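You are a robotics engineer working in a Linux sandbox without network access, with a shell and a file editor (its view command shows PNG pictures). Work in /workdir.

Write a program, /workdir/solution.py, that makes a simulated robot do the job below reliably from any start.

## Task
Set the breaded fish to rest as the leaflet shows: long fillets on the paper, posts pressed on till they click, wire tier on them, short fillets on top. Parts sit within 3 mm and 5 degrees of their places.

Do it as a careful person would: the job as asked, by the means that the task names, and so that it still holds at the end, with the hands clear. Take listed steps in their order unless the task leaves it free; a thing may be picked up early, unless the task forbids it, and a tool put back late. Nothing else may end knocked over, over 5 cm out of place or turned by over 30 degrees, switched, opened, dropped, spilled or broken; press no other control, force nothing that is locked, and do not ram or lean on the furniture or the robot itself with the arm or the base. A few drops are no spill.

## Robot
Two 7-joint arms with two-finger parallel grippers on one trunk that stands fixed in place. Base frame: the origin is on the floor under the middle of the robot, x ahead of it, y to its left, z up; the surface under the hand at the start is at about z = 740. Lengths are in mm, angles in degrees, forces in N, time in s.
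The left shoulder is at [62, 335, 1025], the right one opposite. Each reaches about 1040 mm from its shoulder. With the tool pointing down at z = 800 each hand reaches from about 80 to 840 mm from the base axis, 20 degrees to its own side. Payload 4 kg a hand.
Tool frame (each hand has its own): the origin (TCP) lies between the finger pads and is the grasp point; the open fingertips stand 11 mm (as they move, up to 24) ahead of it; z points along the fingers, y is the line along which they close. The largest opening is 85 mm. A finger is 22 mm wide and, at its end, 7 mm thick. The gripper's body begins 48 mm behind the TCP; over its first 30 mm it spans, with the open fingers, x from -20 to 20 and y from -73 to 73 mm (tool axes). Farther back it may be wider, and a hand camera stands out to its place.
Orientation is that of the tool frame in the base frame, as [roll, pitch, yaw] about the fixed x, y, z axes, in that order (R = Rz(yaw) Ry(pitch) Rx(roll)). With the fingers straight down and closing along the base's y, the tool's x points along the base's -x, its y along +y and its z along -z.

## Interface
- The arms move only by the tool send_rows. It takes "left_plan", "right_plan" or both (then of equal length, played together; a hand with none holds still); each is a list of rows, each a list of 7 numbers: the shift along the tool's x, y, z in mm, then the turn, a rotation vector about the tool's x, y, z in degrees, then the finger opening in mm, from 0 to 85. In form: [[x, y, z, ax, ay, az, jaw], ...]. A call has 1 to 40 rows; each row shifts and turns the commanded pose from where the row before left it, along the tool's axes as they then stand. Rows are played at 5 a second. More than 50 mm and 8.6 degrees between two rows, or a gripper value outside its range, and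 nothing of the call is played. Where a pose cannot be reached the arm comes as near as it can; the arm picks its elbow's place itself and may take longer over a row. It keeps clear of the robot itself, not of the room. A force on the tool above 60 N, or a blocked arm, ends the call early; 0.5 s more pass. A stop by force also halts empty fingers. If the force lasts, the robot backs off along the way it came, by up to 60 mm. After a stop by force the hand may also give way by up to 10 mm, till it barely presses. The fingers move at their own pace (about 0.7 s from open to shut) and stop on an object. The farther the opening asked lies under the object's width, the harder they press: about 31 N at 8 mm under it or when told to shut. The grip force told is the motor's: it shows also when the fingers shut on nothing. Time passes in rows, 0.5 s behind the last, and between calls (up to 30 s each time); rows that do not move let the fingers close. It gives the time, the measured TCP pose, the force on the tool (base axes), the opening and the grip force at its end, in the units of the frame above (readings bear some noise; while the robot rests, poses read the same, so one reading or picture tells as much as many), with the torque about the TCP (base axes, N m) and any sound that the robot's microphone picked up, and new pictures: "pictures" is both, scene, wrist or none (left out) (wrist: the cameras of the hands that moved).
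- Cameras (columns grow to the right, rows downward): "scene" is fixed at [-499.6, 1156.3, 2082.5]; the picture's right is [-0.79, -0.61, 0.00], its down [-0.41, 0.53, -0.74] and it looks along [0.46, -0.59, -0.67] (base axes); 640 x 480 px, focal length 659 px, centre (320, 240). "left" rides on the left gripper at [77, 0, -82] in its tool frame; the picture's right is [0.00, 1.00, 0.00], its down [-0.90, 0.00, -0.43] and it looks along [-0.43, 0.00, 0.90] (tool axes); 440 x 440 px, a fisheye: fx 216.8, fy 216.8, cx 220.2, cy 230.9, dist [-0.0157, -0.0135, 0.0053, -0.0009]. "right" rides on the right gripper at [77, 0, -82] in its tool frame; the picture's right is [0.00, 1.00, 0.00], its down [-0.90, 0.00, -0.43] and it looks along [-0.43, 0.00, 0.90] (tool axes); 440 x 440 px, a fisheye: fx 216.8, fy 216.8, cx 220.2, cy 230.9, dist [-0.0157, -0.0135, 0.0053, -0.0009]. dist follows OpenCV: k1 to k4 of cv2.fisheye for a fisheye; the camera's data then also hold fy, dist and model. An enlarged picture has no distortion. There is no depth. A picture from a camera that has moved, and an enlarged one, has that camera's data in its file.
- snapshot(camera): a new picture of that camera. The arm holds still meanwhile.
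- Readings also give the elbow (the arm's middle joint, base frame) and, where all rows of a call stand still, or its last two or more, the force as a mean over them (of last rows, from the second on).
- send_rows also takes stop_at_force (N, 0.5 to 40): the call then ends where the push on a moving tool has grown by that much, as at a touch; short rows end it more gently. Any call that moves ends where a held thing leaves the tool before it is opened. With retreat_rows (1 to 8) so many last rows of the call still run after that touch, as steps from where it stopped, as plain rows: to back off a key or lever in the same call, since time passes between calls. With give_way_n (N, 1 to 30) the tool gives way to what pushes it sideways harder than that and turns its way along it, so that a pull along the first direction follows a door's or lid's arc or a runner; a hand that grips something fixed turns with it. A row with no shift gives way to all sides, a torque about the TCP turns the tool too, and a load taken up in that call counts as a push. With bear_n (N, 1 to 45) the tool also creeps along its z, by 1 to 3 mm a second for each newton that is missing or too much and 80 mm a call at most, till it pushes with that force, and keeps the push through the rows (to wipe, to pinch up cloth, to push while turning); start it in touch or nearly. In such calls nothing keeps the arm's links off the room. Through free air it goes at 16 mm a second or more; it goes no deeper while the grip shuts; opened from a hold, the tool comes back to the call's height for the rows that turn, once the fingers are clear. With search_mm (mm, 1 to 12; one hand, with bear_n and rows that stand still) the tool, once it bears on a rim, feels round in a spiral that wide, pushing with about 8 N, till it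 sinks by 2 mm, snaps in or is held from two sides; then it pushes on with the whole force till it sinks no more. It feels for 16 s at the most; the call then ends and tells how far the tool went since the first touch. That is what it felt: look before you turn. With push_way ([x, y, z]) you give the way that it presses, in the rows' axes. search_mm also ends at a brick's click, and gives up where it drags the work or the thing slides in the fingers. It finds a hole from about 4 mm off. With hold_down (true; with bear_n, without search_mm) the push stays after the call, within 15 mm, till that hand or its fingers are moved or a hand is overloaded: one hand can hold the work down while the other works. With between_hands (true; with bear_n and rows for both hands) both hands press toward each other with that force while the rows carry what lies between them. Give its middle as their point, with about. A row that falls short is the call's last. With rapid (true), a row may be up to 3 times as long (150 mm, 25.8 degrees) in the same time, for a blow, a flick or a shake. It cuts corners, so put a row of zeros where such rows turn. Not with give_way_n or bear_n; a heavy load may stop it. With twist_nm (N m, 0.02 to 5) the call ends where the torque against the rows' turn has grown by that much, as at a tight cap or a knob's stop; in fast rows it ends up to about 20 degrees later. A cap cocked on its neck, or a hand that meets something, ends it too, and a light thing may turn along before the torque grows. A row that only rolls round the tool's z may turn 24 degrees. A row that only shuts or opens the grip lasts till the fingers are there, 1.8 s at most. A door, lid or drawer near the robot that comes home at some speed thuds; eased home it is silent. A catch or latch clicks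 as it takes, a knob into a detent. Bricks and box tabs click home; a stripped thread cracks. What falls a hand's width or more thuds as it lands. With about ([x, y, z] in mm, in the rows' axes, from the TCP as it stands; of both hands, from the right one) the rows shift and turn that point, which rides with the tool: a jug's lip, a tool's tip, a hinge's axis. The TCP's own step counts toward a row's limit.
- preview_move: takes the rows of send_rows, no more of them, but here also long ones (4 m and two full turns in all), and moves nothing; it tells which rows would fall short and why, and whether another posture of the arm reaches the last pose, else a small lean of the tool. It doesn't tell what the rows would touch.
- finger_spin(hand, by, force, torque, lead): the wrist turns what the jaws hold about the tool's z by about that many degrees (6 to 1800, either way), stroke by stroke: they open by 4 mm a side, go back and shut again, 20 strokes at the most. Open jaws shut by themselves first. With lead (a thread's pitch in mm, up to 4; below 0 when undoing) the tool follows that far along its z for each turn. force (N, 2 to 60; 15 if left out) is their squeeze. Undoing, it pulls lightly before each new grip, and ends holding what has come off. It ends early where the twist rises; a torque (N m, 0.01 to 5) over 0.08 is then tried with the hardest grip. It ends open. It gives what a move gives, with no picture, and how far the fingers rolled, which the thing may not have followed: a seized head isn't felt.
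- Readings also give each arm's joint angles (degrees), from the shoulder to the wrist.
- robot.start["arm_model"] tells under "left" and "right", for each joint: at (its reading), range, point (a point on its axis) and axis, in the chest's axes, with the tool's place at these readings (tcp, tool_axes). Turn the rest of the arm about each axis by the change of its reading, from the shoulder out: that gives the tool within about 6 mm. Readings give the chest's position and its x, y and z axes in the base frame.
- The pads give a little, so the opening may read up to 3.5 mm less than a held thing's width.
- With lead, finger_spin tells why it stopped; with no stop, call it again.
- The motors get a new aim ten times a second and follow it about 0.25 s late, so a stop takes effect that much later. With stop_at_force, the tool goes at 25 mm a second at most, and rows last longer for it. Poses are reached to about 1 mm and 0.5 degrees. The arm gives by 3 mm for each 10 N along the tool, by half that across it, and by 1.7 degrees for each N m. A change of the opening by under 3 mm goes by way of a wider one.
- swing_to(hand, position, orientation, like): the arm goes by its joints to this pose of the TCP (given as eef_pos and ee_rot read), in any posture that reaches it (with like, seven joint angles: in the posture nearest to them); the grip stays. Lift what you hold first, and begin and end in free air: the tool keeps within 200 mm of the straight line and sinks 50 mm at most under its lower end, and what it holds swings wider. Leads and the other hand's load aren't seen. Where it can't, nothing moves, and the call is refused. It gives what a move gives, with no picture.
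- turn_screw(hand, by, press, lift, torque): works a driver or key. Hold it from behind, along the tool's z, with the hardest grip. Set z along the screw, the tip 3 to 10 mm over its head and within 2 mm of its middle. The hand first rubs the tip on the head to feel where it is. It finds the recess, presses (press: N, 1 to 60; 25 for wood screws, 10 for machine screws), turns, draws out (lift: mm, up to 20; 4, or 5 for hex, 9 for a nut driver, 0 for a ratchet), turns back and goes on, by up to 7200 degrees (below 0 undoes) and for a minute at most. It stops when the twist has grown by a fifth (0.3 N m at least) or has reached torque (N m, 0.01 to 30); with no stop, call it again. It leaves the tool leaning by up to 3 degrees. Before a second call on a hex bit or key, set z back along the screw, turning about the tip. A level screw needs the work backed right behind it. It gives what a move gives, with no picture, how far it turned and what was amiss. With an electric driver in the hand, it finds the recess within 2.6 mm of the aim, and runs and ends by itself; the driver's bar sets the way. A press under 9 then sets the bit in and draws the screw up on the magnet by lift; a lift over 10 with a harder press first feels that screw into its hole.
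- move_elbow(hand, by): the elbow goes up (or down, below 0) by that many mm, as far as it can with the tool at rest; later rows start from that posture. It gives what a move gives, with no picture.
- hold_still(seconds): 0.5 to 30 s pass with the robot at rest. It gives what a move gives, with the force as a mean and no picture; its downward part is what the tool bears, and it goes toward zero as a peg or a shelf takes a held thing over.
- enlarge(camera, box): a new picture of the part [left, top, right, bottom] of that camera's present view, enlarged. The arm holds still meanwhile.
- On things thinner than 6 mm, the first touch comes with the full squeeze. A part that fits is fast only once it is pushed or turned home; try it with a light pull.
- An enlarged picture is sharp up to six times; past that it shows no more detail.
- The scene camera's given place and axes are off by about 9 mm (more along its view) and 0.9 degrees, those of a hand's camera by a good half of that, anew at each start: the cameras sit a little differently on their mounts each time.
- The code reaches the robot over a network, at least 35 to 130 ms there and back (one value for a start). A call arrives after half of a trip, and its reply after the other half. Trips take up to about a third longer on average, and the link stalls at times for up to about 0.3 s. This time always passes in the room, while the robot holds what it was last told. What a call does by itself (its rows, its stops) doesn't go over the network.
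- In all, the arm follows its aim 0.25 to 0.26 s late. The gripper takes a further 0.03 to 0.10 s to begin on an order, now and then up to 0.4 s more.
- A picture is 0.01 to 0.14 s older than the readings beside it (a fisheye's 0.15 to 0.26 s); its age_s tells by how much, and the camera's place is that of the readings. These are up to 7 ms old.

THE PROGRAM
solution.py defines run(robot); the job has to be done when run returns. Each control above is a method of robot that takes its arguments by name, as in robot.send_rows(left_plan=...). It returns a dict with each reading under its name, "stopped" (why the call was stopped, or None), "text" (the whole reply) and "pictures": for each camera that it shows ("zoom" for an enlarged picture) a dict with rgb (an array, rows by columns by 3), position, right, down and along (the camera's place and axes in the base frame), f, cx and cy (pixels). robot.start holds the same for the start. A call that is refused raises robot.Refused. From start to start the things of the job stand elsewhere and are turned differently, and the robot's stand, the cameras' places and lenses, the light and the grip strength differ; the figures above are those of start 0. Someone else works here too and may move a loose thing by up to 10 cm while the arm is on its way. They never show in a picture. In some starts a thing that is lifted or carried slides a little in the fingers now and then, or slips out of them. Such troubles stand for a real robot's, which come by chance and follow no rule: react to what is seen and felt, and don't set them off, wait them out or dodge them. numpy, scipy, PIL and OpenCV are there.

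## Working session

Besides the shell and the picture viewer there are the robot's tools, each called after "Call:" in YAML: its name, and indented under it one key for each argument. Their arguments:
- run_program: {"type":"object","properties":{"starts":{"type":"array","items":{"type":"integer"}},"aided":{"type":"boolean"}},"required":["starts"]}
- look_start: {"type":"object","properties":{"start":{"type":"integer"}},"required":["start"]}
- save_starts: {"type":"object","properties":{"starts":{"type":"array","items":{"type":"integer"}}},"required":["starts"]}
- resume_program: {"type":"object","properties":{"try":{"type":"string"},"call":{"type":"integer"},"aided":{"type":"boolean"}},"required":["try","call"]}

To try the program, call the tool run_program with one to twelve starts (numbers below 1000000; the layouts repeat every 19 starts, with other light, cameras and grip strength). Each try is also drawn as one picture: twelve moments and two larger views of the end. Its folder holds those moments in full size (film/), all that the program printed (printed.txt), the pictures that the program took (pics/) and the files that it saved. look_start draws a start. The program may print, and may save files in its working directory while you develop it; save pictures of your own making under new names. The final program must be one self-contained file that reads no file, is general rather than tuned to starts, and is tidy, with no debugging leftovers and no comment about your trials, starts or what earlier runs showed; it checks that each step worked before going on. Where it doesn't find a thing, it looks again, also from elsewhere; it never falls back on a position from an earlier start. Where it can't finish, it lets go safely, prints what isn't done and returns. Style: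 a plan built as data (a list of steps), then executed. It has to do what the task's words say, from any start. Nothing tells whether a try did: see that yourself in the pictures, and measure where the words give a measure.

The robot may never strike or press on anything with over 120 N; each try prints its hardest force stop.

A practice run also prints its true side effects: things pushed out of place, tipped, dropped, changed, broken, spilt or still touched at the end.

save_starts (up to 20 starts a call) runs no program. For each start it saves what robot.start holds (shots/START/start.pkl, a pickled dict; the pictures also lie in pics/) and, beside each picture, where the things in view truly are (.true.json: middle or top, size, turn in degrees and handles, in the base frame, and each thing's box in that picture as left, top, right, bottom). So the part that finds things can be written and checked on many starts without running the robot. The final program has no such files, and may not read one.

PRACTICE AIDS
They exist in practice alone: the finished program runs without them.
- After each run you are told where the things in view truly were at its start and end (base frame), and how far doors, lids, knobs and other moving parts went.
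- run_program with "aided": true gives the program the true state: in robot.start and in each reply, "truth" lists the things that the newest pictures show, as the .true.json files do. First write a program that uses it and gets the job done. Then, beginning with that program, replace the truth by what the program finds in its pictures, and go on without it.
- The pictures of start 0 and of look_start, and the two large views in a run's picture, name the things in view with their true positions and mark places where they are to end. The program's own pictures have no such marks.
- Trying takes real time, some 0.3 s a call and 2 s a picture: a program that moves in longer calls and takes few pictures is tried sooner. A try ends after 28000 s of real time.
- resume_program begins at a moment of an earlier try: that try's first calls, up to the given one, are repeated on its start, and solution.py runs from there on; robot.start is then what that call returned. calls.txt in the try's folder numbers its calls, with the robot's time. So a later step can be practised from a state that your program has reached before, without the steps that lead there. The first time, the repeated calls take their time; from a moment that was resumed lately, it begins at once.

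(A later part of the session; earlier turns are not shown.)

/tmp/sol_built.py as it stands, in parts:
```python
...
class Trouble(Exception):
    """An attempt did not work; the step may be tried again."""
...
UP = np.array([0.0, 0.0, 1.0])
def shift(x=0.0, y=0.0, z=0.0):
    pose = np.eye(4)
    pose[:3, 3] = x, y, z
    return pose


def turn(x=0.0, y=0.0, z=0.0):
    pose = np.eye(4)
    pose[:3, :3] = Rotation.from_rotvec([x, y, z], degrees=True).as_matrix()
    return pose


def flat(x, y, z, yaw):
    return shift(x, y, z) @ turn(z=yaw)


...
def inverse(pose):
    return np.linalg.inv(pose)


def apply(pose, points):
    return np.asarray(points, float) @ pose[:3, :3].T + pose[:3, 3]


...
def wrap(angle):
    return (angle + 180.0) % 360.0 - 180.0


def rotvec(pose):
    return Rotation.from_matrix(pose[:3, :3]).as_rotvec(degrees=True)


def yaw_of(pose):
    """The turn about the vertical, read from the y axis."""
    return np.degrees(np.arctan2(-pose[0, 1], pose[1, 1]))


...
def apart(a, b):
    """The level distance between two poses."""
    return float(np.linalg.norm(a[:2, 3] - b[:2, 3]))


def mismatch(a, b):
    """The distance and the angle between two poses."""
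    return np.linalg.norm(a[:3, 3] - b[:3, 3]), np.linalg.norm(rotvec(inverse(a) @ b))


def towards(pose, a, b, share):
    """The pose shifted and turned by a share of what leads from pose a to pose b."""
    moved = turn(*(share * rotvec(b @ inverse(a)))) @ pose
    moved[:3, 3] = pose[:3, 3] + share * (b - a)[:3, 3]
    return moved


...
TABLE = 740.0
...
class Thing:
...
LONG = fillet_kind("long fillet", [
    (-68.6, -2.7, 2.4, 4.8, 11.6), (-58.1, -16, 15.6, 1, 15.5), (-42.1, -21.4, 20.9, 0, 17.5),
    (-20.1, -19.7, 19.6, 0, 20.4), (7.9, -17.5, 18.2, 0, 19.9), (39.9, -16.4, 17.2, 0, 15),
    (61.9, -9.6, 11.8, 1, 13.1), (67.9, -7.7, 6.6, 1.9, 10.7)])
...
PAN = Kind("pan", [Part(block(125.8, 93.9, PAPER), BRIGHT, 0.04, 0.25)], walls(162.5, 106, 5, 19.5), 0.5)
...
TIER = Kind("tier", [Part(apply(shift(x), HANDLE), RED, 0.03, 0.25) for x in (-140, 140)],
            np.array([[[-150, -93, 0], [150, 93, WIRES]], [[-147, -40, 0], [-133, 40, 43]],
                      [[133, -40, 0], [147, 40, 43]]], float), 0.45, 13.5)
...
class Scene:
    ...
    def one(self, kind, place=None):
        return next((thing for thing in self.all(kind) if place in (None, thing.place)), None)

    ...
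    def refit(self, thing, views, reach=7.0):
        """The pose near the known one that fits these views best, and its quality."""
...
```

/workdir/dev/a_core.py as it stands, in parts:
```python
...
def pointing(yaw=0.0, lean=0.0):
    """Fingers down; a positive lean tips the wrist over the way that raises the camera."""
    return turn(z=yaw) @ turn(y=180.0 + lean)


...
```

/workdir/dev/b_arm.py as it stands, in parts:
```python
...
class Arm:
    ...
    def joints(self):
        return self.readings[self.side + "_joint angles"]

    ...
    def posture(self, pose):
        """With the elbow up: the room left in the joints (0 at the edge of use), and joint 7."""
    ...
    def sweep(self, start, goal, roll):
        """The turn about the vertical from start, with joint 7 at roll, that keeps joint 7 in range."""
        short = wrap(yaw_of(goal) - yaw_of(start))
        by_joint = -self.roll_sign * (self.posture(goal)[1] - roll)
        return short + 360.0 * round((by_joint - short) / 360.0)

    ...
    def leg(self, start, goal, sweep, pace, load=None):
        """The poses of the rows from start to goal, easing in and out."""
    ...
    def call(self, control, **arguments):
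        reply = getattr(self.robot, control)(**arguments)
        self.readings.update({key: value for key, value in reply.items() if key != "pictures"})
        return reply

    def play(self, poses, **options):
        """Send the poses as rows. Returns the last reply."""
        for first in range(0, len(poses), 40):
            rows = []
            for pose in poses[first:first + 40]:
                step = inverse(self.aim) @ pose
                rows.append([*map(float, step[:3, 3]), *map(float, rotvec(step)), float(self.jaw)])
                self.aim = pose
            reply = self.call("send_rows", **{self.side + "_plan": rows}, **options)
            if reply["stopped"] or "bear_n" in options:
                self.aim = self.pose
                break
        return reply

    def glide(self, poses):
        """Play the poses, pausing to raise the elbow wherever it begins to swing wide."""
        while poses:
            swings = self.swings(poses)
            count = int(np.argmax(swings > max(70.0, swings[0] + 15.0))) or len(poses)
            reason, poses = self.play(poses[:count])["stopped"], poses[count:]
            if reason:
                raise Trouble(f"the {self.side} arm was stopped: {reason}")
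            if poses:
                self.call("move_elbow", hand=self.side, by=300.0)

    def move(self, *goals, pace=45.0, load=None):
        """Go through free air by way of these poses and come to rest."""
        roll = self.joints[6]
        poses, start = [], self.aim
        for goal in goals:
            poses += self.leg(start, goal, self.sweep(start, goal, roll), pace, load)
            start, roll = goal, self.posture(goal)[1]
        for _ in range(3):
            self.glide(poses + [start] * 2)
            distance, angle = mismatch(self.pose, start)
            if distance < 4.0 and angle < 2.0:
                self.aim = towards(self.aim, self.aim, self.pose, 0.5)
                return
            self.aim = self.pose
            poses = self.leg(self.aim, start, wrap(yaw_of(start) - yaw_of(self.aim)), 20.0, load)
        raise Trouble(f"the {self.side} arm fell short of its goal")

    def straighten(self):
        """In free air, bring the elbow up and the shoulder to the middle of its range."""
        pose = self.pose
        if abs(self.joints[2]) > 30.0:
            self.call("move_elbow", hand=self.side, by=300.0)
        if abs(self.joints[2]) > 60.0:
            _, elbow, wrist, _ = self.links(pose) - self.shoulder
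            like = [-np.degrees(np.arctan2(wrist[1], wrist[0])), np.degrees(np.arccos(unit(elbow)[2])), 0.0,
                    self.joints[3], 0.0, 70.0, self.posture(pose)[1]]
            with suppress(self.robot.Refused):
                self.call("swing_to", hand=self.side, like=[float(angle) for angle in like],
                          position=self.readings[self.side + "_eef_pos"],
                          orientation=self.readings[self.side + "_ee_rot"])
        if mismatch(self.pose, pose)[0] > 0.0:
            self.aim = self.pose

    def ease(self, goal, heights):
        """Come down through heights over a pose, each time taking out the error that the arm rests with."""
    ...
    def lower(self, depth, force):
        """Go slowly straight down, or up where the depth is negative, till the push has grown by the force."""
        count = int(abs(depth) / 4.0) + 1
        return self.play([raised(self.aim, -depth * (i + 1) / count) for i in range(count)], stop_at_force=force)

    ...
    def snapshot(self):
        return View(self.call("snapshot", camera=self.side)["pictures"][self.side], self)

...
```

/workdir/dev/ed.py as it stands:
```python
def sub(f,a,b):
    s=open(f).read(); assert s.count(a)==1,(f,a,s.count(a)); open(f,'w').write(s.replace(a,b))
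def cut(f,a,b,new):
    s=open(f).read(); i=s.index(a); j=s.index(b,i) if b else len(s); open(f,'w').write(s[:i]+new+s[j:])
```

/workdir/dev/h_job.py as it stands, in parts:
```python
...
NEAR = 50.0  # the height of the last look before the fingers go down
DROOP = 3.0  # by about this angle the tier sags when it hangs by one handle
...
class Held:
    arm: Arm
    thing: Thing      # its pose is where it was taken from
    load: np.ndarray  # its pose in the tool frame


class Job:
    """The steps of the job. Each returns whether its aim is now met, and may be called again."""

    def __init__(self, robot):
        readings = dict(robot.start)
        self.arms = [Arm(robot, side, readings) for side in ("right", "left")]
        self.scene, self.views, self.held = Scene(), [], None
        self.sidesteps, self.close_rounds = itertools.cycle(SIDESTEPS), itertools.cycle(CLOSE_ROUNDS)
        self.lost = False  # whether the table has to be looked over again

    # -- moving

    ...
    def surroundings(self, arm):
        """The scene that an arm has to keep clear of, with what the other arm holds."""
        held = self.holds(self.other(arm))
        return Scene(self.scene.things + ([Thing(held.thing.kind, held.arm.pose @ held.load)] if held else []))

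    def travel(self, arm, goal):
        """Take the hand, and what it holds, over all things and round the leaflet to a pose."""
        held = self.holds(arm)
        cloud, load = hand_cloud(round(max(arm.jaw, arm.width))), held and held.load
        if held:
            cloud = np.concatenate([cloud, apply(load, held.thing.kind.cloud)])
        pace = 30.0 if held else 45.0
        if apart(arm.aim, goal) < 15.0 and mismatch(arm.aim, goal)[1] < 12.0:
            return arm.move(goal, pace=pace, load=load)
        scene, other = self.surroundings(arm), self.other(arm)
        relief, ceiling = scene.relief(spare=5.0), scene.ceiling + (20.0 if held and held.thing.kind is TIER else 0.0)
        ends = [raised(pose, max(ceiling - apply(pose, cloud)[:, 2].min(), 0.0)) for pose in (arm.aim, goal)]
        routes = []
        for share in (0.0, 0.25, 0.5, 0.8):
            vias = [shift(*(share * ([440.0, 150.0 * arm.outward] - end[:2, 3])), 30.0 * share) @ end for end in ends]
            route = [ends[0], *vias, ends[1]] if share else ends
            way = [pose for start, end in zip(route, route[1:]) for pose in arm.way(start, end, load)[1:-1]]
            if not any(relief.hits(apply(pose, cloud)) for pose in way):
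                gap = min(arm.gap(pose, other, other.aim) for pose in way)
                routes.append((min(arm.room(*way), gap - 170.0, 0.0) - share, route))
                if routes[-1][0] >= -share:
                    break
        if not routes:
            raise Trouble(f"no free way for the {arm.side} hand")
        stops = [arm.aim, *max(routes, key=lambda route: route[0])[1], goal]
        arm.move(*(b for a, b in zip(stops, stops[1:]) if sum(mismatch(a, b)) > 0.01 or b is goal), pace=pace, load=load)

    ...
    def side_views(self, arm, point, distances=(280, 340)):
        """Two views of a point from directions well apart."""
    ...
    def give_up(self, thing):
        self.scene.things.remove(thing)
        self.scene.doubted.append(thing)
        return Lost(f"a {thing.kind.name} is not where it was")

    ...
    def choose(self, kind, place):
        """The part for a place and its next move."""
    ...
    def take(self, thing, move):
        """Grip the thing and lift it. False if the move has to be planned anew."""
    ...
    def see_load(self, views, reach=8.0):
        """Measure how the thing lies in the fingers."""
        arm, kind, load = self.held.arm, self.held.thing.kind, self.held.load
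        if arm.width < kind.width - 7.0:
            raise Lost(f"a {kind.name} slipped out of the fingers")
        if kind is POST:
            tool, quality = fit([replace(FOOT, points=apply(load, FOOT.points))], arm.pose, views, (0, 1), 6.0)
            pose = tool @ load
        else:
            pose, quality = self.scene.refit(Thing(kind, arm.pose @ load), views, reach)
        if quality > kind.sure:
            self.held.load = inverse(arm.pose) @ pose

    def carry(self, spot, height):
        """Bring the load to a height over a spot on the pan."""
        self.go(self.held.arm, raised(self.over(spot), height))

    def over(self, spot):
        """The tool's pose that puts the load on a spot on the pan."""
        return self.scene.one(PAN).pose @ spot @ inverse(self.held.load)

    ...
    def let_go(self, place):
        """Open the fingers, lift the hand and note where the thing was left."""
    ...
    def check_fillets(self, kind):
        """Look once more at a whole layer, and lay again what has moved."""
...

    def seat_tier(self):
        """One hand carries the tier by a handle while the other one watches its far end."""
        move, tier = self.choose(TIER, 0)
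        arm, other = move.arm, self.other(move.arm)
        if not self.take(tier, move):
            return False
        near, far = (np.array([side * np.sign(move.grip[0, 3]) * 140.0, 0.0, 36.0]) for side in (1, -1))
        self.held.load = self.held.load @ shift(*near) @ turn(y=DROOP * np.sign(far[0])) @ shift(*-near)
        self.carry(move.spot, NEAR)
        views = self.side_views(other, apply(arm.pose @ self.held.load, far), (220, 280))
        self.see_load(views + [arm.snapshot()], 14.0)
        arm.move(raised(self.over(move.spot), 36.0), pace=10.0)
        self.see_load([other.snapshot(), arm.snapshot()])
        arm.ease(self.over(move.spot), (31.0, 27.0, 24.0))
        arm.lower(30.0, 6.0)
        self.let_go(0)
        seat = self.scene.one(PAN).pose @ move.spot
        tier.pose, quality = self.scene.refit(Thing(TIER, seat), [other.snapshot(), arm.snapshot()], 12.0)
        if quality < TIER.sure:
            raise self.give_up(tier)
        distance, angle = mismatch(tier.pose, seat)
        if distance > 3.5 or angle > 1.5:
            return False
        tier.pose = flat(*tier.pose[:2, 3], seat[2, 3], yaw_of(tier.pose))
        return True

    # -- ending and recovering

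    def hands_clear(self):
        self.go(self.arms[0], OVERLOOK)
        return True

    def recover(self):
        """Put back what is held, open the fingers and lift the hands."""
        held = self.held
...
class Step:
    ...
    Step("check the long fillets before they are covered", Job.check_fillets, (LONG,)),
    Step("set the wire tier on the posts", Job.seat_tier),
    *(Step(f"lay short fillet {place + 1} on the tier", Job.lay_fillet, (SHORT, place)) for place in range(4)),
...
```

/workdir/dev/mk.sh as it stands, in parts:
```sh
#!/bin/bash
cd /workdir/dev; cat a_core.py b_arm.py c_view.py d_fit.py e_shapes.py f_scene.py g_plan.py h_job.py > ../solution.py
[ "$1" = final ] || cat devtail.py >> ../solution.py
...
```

View /workdir/my/a.png

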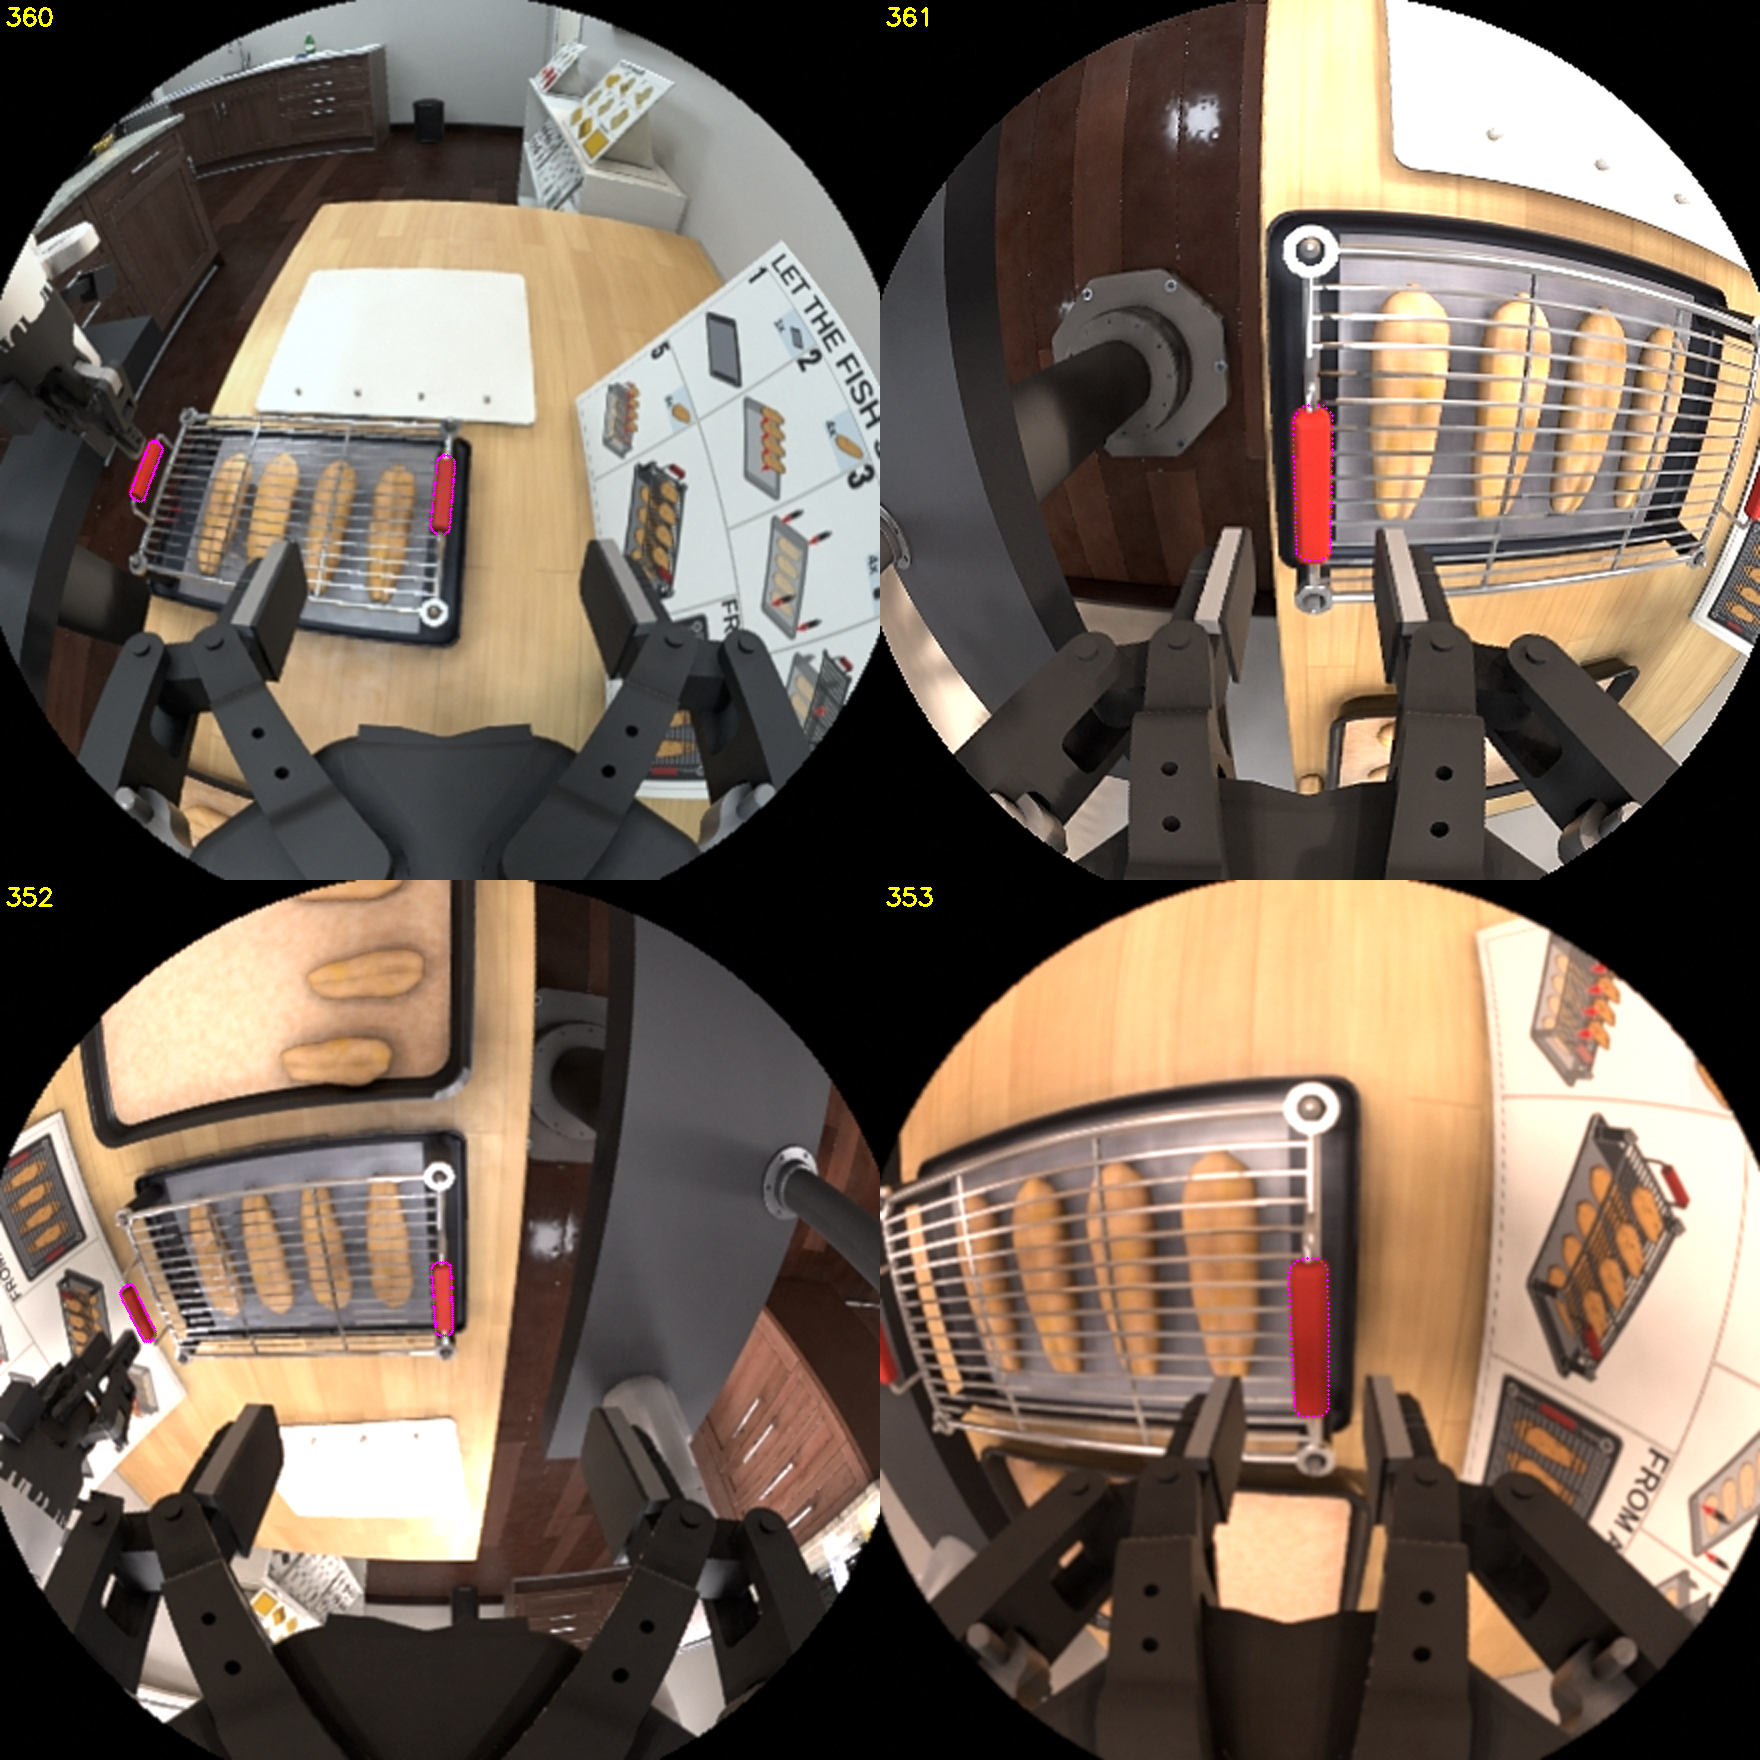

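```bash
cd /workdir/dev; mkdir -p /tmp/dev_bak_019; cp *.py /tmp/dev_bak_019/; python3 - <<'E'
from ed import *
f='b_arm.py'
cut(f,'    def play(self','    def straighten','''    def play(self, poses, **options):
        """Send the poses as rows. Returns the last reply."""
        for first in range(0, len(poses), 40):
            rows = []
            for pose in poses[first:first + 40]:
                step = inverse(self.aim) @ pose
                rows.append([*map(float, step[:3, 3]), *map(float, rotvec(step)), float(self.jaw)])
                self.aim = pose
            reply = self.call("send_rows", **{self.side + "_plan": rows}, **options)
            if reply["stopped"] or "bear_n" in options:
                self.aim = self.pose
                break
        return reply

    def glide(self, poses, mind=None):
        """Play the poses, pausing to raise the elbow wherever it begins to swing wide.

        With something to mind, go warily and row by row, and call it after each.
        """
        while poses:
            swings = self.swings(poses)
            count = int(np.argmax(swings > max(70.0, swings[0] + 15.0))) or len(poses)
            for stretch in [[pose] for pose in poses[:count]] if mind else [poses[:count]]:
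                reason = self.play(stretch, **({"stop_at_force": 10.0} if mind else {}))["stopped"]
                if reason:
                    raise Trouble(f"the {self.side} arm was stopped: {reason}")
                if mind:
                    mind()
            poses = poses[count:]
            if poses:
                self.call("move_elbow", hand=self.side, by=300.0)

    def move(self, *goals, pace=45.0, load=None, mind=None):
        """Go through free air by way of these poses and come to rest."""
        roll = self.joints[6]
        poses, start = [], self.aim
        for goal in goals:
            poses += self.leg(start, goal, self.sweep(start, goal, roll), pace, load)
            start, roll = goal, self.posture(goal)[1]
        for _ in range(3):
            self.glide(poses + [start] * 2, mind)
            distance, angle = mismatch(self.pose, start)
            if distance < 4.0 and angle < 2.0:
                self.aim = towards(self.aim, self.aim, self.pose, 0.5)
                return
            self.aim = self.pose
            poses = self.leg(self.aim, start, wrap(yaw_of(start) - yaw_of(self.aim)), 20.0, load)
        raise Trouble(f"the {self.side} arm fell short of its goal")

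''')
f='h_job.py'
sub(f,'''    load: np.ndarray  # its pose in the tool frame

''','''    load: np.ndarray  # its pose in the tool frame

    @property
    def handles(self):
        """Of the tier: the frames of the held handle and of the far one in the tool frame, x toward the far one."""
        near = self.load @ turn(z=180.0 * (inverse(self.load)[0, 3] > 0.0)) @ shift(-140.0, 0.0, 36.0)
        return near, near @ shift(x=280.0)

    def dip(self, angle):
        """The turn about the held handle, in the tool frame, that lowers the far end of the tier."""
        return self.handles[0] @ turn(y=angle) @ inverse(self.handles[0])

''')
sub(f,'''        self.lost = False  # whether the table has to be looked over again
''','''        self.lost = False     # whether the table has to be looked over again
        self.brushed = False  # whether the tier may have touched the long fillets
''')
sub(f,'''        pace = 30.0 if held else 45.0
        if apart(arm.aim, goal) < 15.0 and mismatch(arm.aim, goal)[1] < 12.0:
            return arm.move(goal, pace=pace, load=load)
        scene, other = self.surroundings(arm), self.other(arm)
        relief, ceiling = scene.relief(spare=5.0), scene.ceiling + (20.0 if held and held.thing.kind is TIER else 0.0)
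''','''        tier = held and held.thing.kind is TIER
        manner = dict(pace=20.0 if tier else 30.0 if held else 45.0, load=load, mind=self.mind_tier if tier else None)
        if apart(arm.aim, goal) < 15.0 and mismatch(arm.aim, goal)[1] < 12.0:
            return arm.move(goal, **manner)
        scene, other = self.surroundings(arm), self.other(arm)
        relief, ceiling = scene.relief(spare=5.0), scene.ceiling + (20.0 if tier else 0.0)
''')
sub(f,'''or b is goal), pace=pace, load=load)''','''or b is goal), **manner)''')
sub(f,'''        if quality > kind.sure:
            self.held.load = inverse(arm.pose) @ pose
''','''        if quality > kind.sure:
            self.held.load = inverse(arm.pose) @ pose
        elif kind is TIER:
            raise Trouble("the tier does not hang as it should")
''')
cut(f,'    def seat_tier','    # -- ending','''    def mind_tier(self):
        """A tier that swings down round its handle wedges the fingers open. Roll the hand after it and lift it again."""
        held = self.held
        arm, level = held.arm, held.arm.aim
        if arm.width < TIER.width + 0.7:
            return
        print("The tier swung down in the fingers.")
        for _ in range(12):
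            pads_flat = arm.width < TIER.width
            arm.move(arm.aim @ held.dip(3.0))
            if pads_flat:
                break
        far = held.handles[1]
        self.brushed |= apply(arm.aim @ held.load, TIER.cloud)[:, 2].min() < TABLE + 40.0
        arm.move(shift(*((arm.aim - level) @ far)[:2, 3], 15.0) @ level, level, pace=10.0, load=far)

    def seat_tier(self):
        """One hand carries the tier by a handle while the other one watches its far end."""
        if self.brushed:
            self.brushed = not self.check_fillets(LONG)
            return False
        move, tier = self.choose(TIER, 0)
        arm, other = move.arm, self.other(move.arm)
        if not self.take(tier, move):
            return False
        self.held.load = self.held.dip(DROOP) @ self.held.load
        self.carry(move.spot, NEAR)
        far_end = (arm.pose @ self.held.handles[1])[:3, 3]
        self.see_load(self.side_views(other, far_end, (220, 280)) + [arm.snapshot()], 14.0)
        self.carry(move.spot, 36.0)
        if self.brushed:
            raise Trouble("the tier may have touched the long fillets")
        self.see_load([other.snapshot(), arm.snapshot()])
        arm.ease(self.over(move.spot), (31.0, 27.0, 24.0))
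        arm.lower(30.0, 6.0)
        self.let_go(0)
        seat = self.scene.one(PAN).pose @ move.spot
        views = [arm.snapshot()] + self.side_views(other, far_end - NEAR * UP, (220, 280))
        tier.pose, quality = self.scene.refit(Thing(TIER, seat), views, 12.0)
        if quality < TIER.sure:
            raise self.give_up(tier)
        distance, angle = mismatch(tier.pose, seat)
        if distance > 3.5 or angle > 1.5:
            return False
        tier.pose = flat(*tier.pose[:2, 3], seat[2, 3], yaw_of(tier.pose))
        return True

''')
E
cat off.py; cat t_plan.py | head -40
```

```text
"""offline harness"""
import pickle,glob,sys,types,numpy as np,cv2
sys.path.insert(0,'/workdir/dev')
from mont import mont
def build(*mods):
    m=types.ModuleType('sol'); sys.modules['sol']=m
    src=''.join(open(f'/workdir/dev/{x}.py').read() for x in mods)
    open('/tmp/sol_built.py','w').write(src)
    exec(compile(src,'/tmp/sol_built.py','exec'),m.__dict__); return m
def unpack(p): return {**p,'rgb':cv2.imdecode(np.frombuffer(p['rgb'],np.uint8),1)}
class Log:
    def __init__(s,S,run):
        s.name=run.split('/')[-1]; s.L=pickle.load(open(f'/workdir/runs/{s.name}/log.pkl','rb'))
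        st=dict(s.L[0][2]); st['pictures']={c:unpack(p) for c,p in st['pictures'].items()}
        s.robot=types.SimpleNamespace(start=st); rd=dict(st)
        s.arms={k:S.Arm(s.robot,k,rd) for k in ('left','right')}
        s.views=[]; s.truth={}
        s.n=int(s.name.split('start')[1])
        for i,(n,k,r,tag) in enumerate(s.L[1:]):
            rd.update({a:b for a,b in r.items() if a!='pictures'})
            for c,p in r['pictures'].items():
                side=k.get('camera',c)
                if side=='scene' or c=='zoom': continue
                v=S.View(unpack(p),s.arms[side]); v.tag=tag; v.truth=r.get('truth'); v.call=i+1; v.zoom=c=='zoom'; s.views.append(v)
        from truth import things
        s.things=things(s.n%19)
    def tagged(s,tag,side=None): return [v for v in s.views if v.tag==tag and side in (None,v.arm.side)]
    def true(s,name): return [t for t in s.things if name in t['name']]
def logs(S,pat='00[78]*'):
    for f in sorted(glob.glob(f'/workdir/runs/{pat}/log.pkl')):
        if '008_start20' in f or '008_start29' in f: continue
        yield Log(S,f.split('/')[-2])
def calibrated(g):
    C=pickle.load(open('/workdir/dev/mounts.pkl','rb'))
    for s,a in g.arms.items(): a.eye=a.eye@C[g.name,s]
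    return g
import sys,time; sys.path.insert(0,'/workdir/dev')
from off import *
from truth import things
S=build('a_core','b_arm','c_view','d_fit','e_shapes','f_scene','g_plan'); globals().update({k:v for k,v in S.__dict__.items() if not k.startswith('_')})
LEAF={0:(710,122,-80),2:(752,2,-99),3:(755,-14,-99),6:(760,134,-81),7:(811,25,-93),12:(691,223,-93),13:(759,105,-93),16:(698,107,-86),5:(712,-29,-77),17:(795,30,-95)}
def world(s):
    st=pickle.load(open(f'/workdir/shots/{s}/start.pkl','rb')); rb=types.SimpleNamespace(start=st); rd=dict(st)
    arms=[Arm(rb,k,rd) for k in ('right','left')]; sc=Scene()
    for t in things(s):
        k=next((k for n,k in (('long',LONG),('short',SHORT),('pan',PAN),('tray',TRAY),('post',POST),('tier',TIER)) if n in t['name']),None)
        if k is None: continue
        P=flat(*t['centre'][:2],t['foot_top_z'][0],t['yaw'])
        if k is POST: P=shift(*P[:3,3]) if t['tilt']<5 else shift(*t['centre'])@turn(z=-90)@turn(y=68)@shift(z=-36)
        sc.things.append(Thing(k,P))
    p=sc.one(PAN).pose; L=LEAF.get(s,(apply(p,block(162,106,0))[:,0].max()+85,p[1,3]-50,-90)); sc.things.append(Thing(LEAFLET,flat(L[0],L[1],740,L[2])))
    return sc,arms
def lean(m): return round(tilt_of(m.grip@turn(y=180)))
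if __name__=='__main__':
  for s in range(19):
    sc,arms=world(s); pan=sc.one(PAN).pose; out=[]; t0=time.time()
    for kind in (LONG,POST,TIER,SHORT):
        for n in range(len(sc.all(kind))):
            w=''
            for _ in range(4):
                c=[t for t in sc.all(kind) if t.place==n] or [t for t in sc.all(kind) if t.place is None]
                ms=[(m,t) for t in c for m in [Planner(sc,arms,t).best(n)] if m]
                if not ms and kind in (LONG,SHORT): ms=[(m,t) for t in c for m in [Planner(sc,arms,t).drag()] if m]
                if not ms: w+='NONE'; c[0].place=n; break
                m,th=min(ms,key=lambda o:o[0].cost); th.place=n
                if m.jaw==0: w+=f'D{((pan@m.spot)[:2,3]-th.pose[:2,3]).round().astype(int).tolist()}'; th.pose=pan@m.spot; continue
                w+=m.arm.side[0]+(str(lean(m)) if lean(m) else '')+('' if m.jaw in(58,48,40) else f'j{m.jaw:.0f}')+(f'a{m.grip[1,3]:.0f}' if kind in (LONG,SHORT) and abs(m.grip[1,3])>8 else '')
                if kind is TIER: w+=f' swing {m.arm.sweep(th.pose@m.grip,pan@m.spot@m.grip,m.arm.posture(th.pose@m.grip)[1]):.0f}'
                th.pose=pan@m.spot
                if m.final: break
            out.append(w)
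        out.append('|')
    print(s,*out,round(time.time()-t0))
```

```bash
cd /workdir/dev; python3 - <<'E'
from ed import *
sub('h_job.py','Step("set the wire tier on the posts", Job.seat_tier),','Step("set the wire tier on the posts", Job.seat_tier, tries=20),')
E
cat > inject2.py <<'E'

# ======== development only: lets the tier swing on purpose
_mind=Job.mind_tier
def _swing(self):
    arm=self.held.arm
    if not hasattr(self,'rng'):
        self.rng=np.random.default_rng(int(abs(arm.robot.start['left_eef_pos'][0]*977+arm.robot.start['right_eef_pos'][1]*131+arm.robot.start['pictures']['left']['f']*1e4)))
        self.nrow=0; a=int(self.rng.integers(5,36)); self.when=[a]+([a+int(self.rng.integers(8,50))] if self.rng.random()<.4 else [])
    self.nrow+=1
    if self.nrow in self.when:
        print('SWING at',(arm.pose@self.held.load)[:3,3].round(),'call',len(arm.robot.log))
        arm.jaw=10.0; arm.play([arm.aim]*4); arm.jaw=0.0; arm.play([arm.aim]*3); print('  width',arm.width)
    return _mind(self)
Job.mind_tier=_swing
E
cat > mk.sh <<'E'
#!/bin/bash
cd /workdir/dev; cat a_core.py b_arm.py c_view.py d_fit.py e_shapes.py f_scene.py g_plan.py h_job.py > ../solution.py
[ "$1" = final ] || cat devtail.py >> ../solution.py
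case "$1" in inject*) cat $1.py >> ../solution.py;; esac
python3 -c "import ast;ast.parse(open('/workdir/solution.py').read())"; wc -l ../solution.py
E
export OMP_NUM_THREADS=1; python3 - <<'E'
from an import *
import types
for x in (-140,140):
  for yaw in (90,-90):
    tool=pointing(yaw,0); grip=shift(*(np.array([x,0,36.])-11*tool[:3,2]))@tool
    h=Held(None,None,inverse(grip)); P=flat(500,100,800,30); T=P@grip
    print(apply(inverse(P)@T@h.handles[0],[0,0,0]),apply(inverse(P)@T@h.handles[1],[0,0,0]),apply(inverse(P)@T@h.dip(3)@h.handles[1],[0,0,0]),apply(inverse(P)@T@h.dip(3)@h.load,[-x,0,36]))
E
./mk.sh inject2
```

```text
[-140.   -0.   36.] [140.  -0.  36.] [139.62  -0.    21.35] [139.62  -0.    21.35]
[-140.   -0.   36.] [140.  -0.  36.] [139.62  -0.    21.35] [139.62  -0.    21.35]
[140.   0.  36.] [-140.    0.   36.] [-139.62    0.     21.35] [-139.62    0.     21.35]
[140.   0.  36.] [-140.    0.   36.] [-139.62    0.     21.35] [-139.62    0.     21.35]
1784 ../solution.py
```

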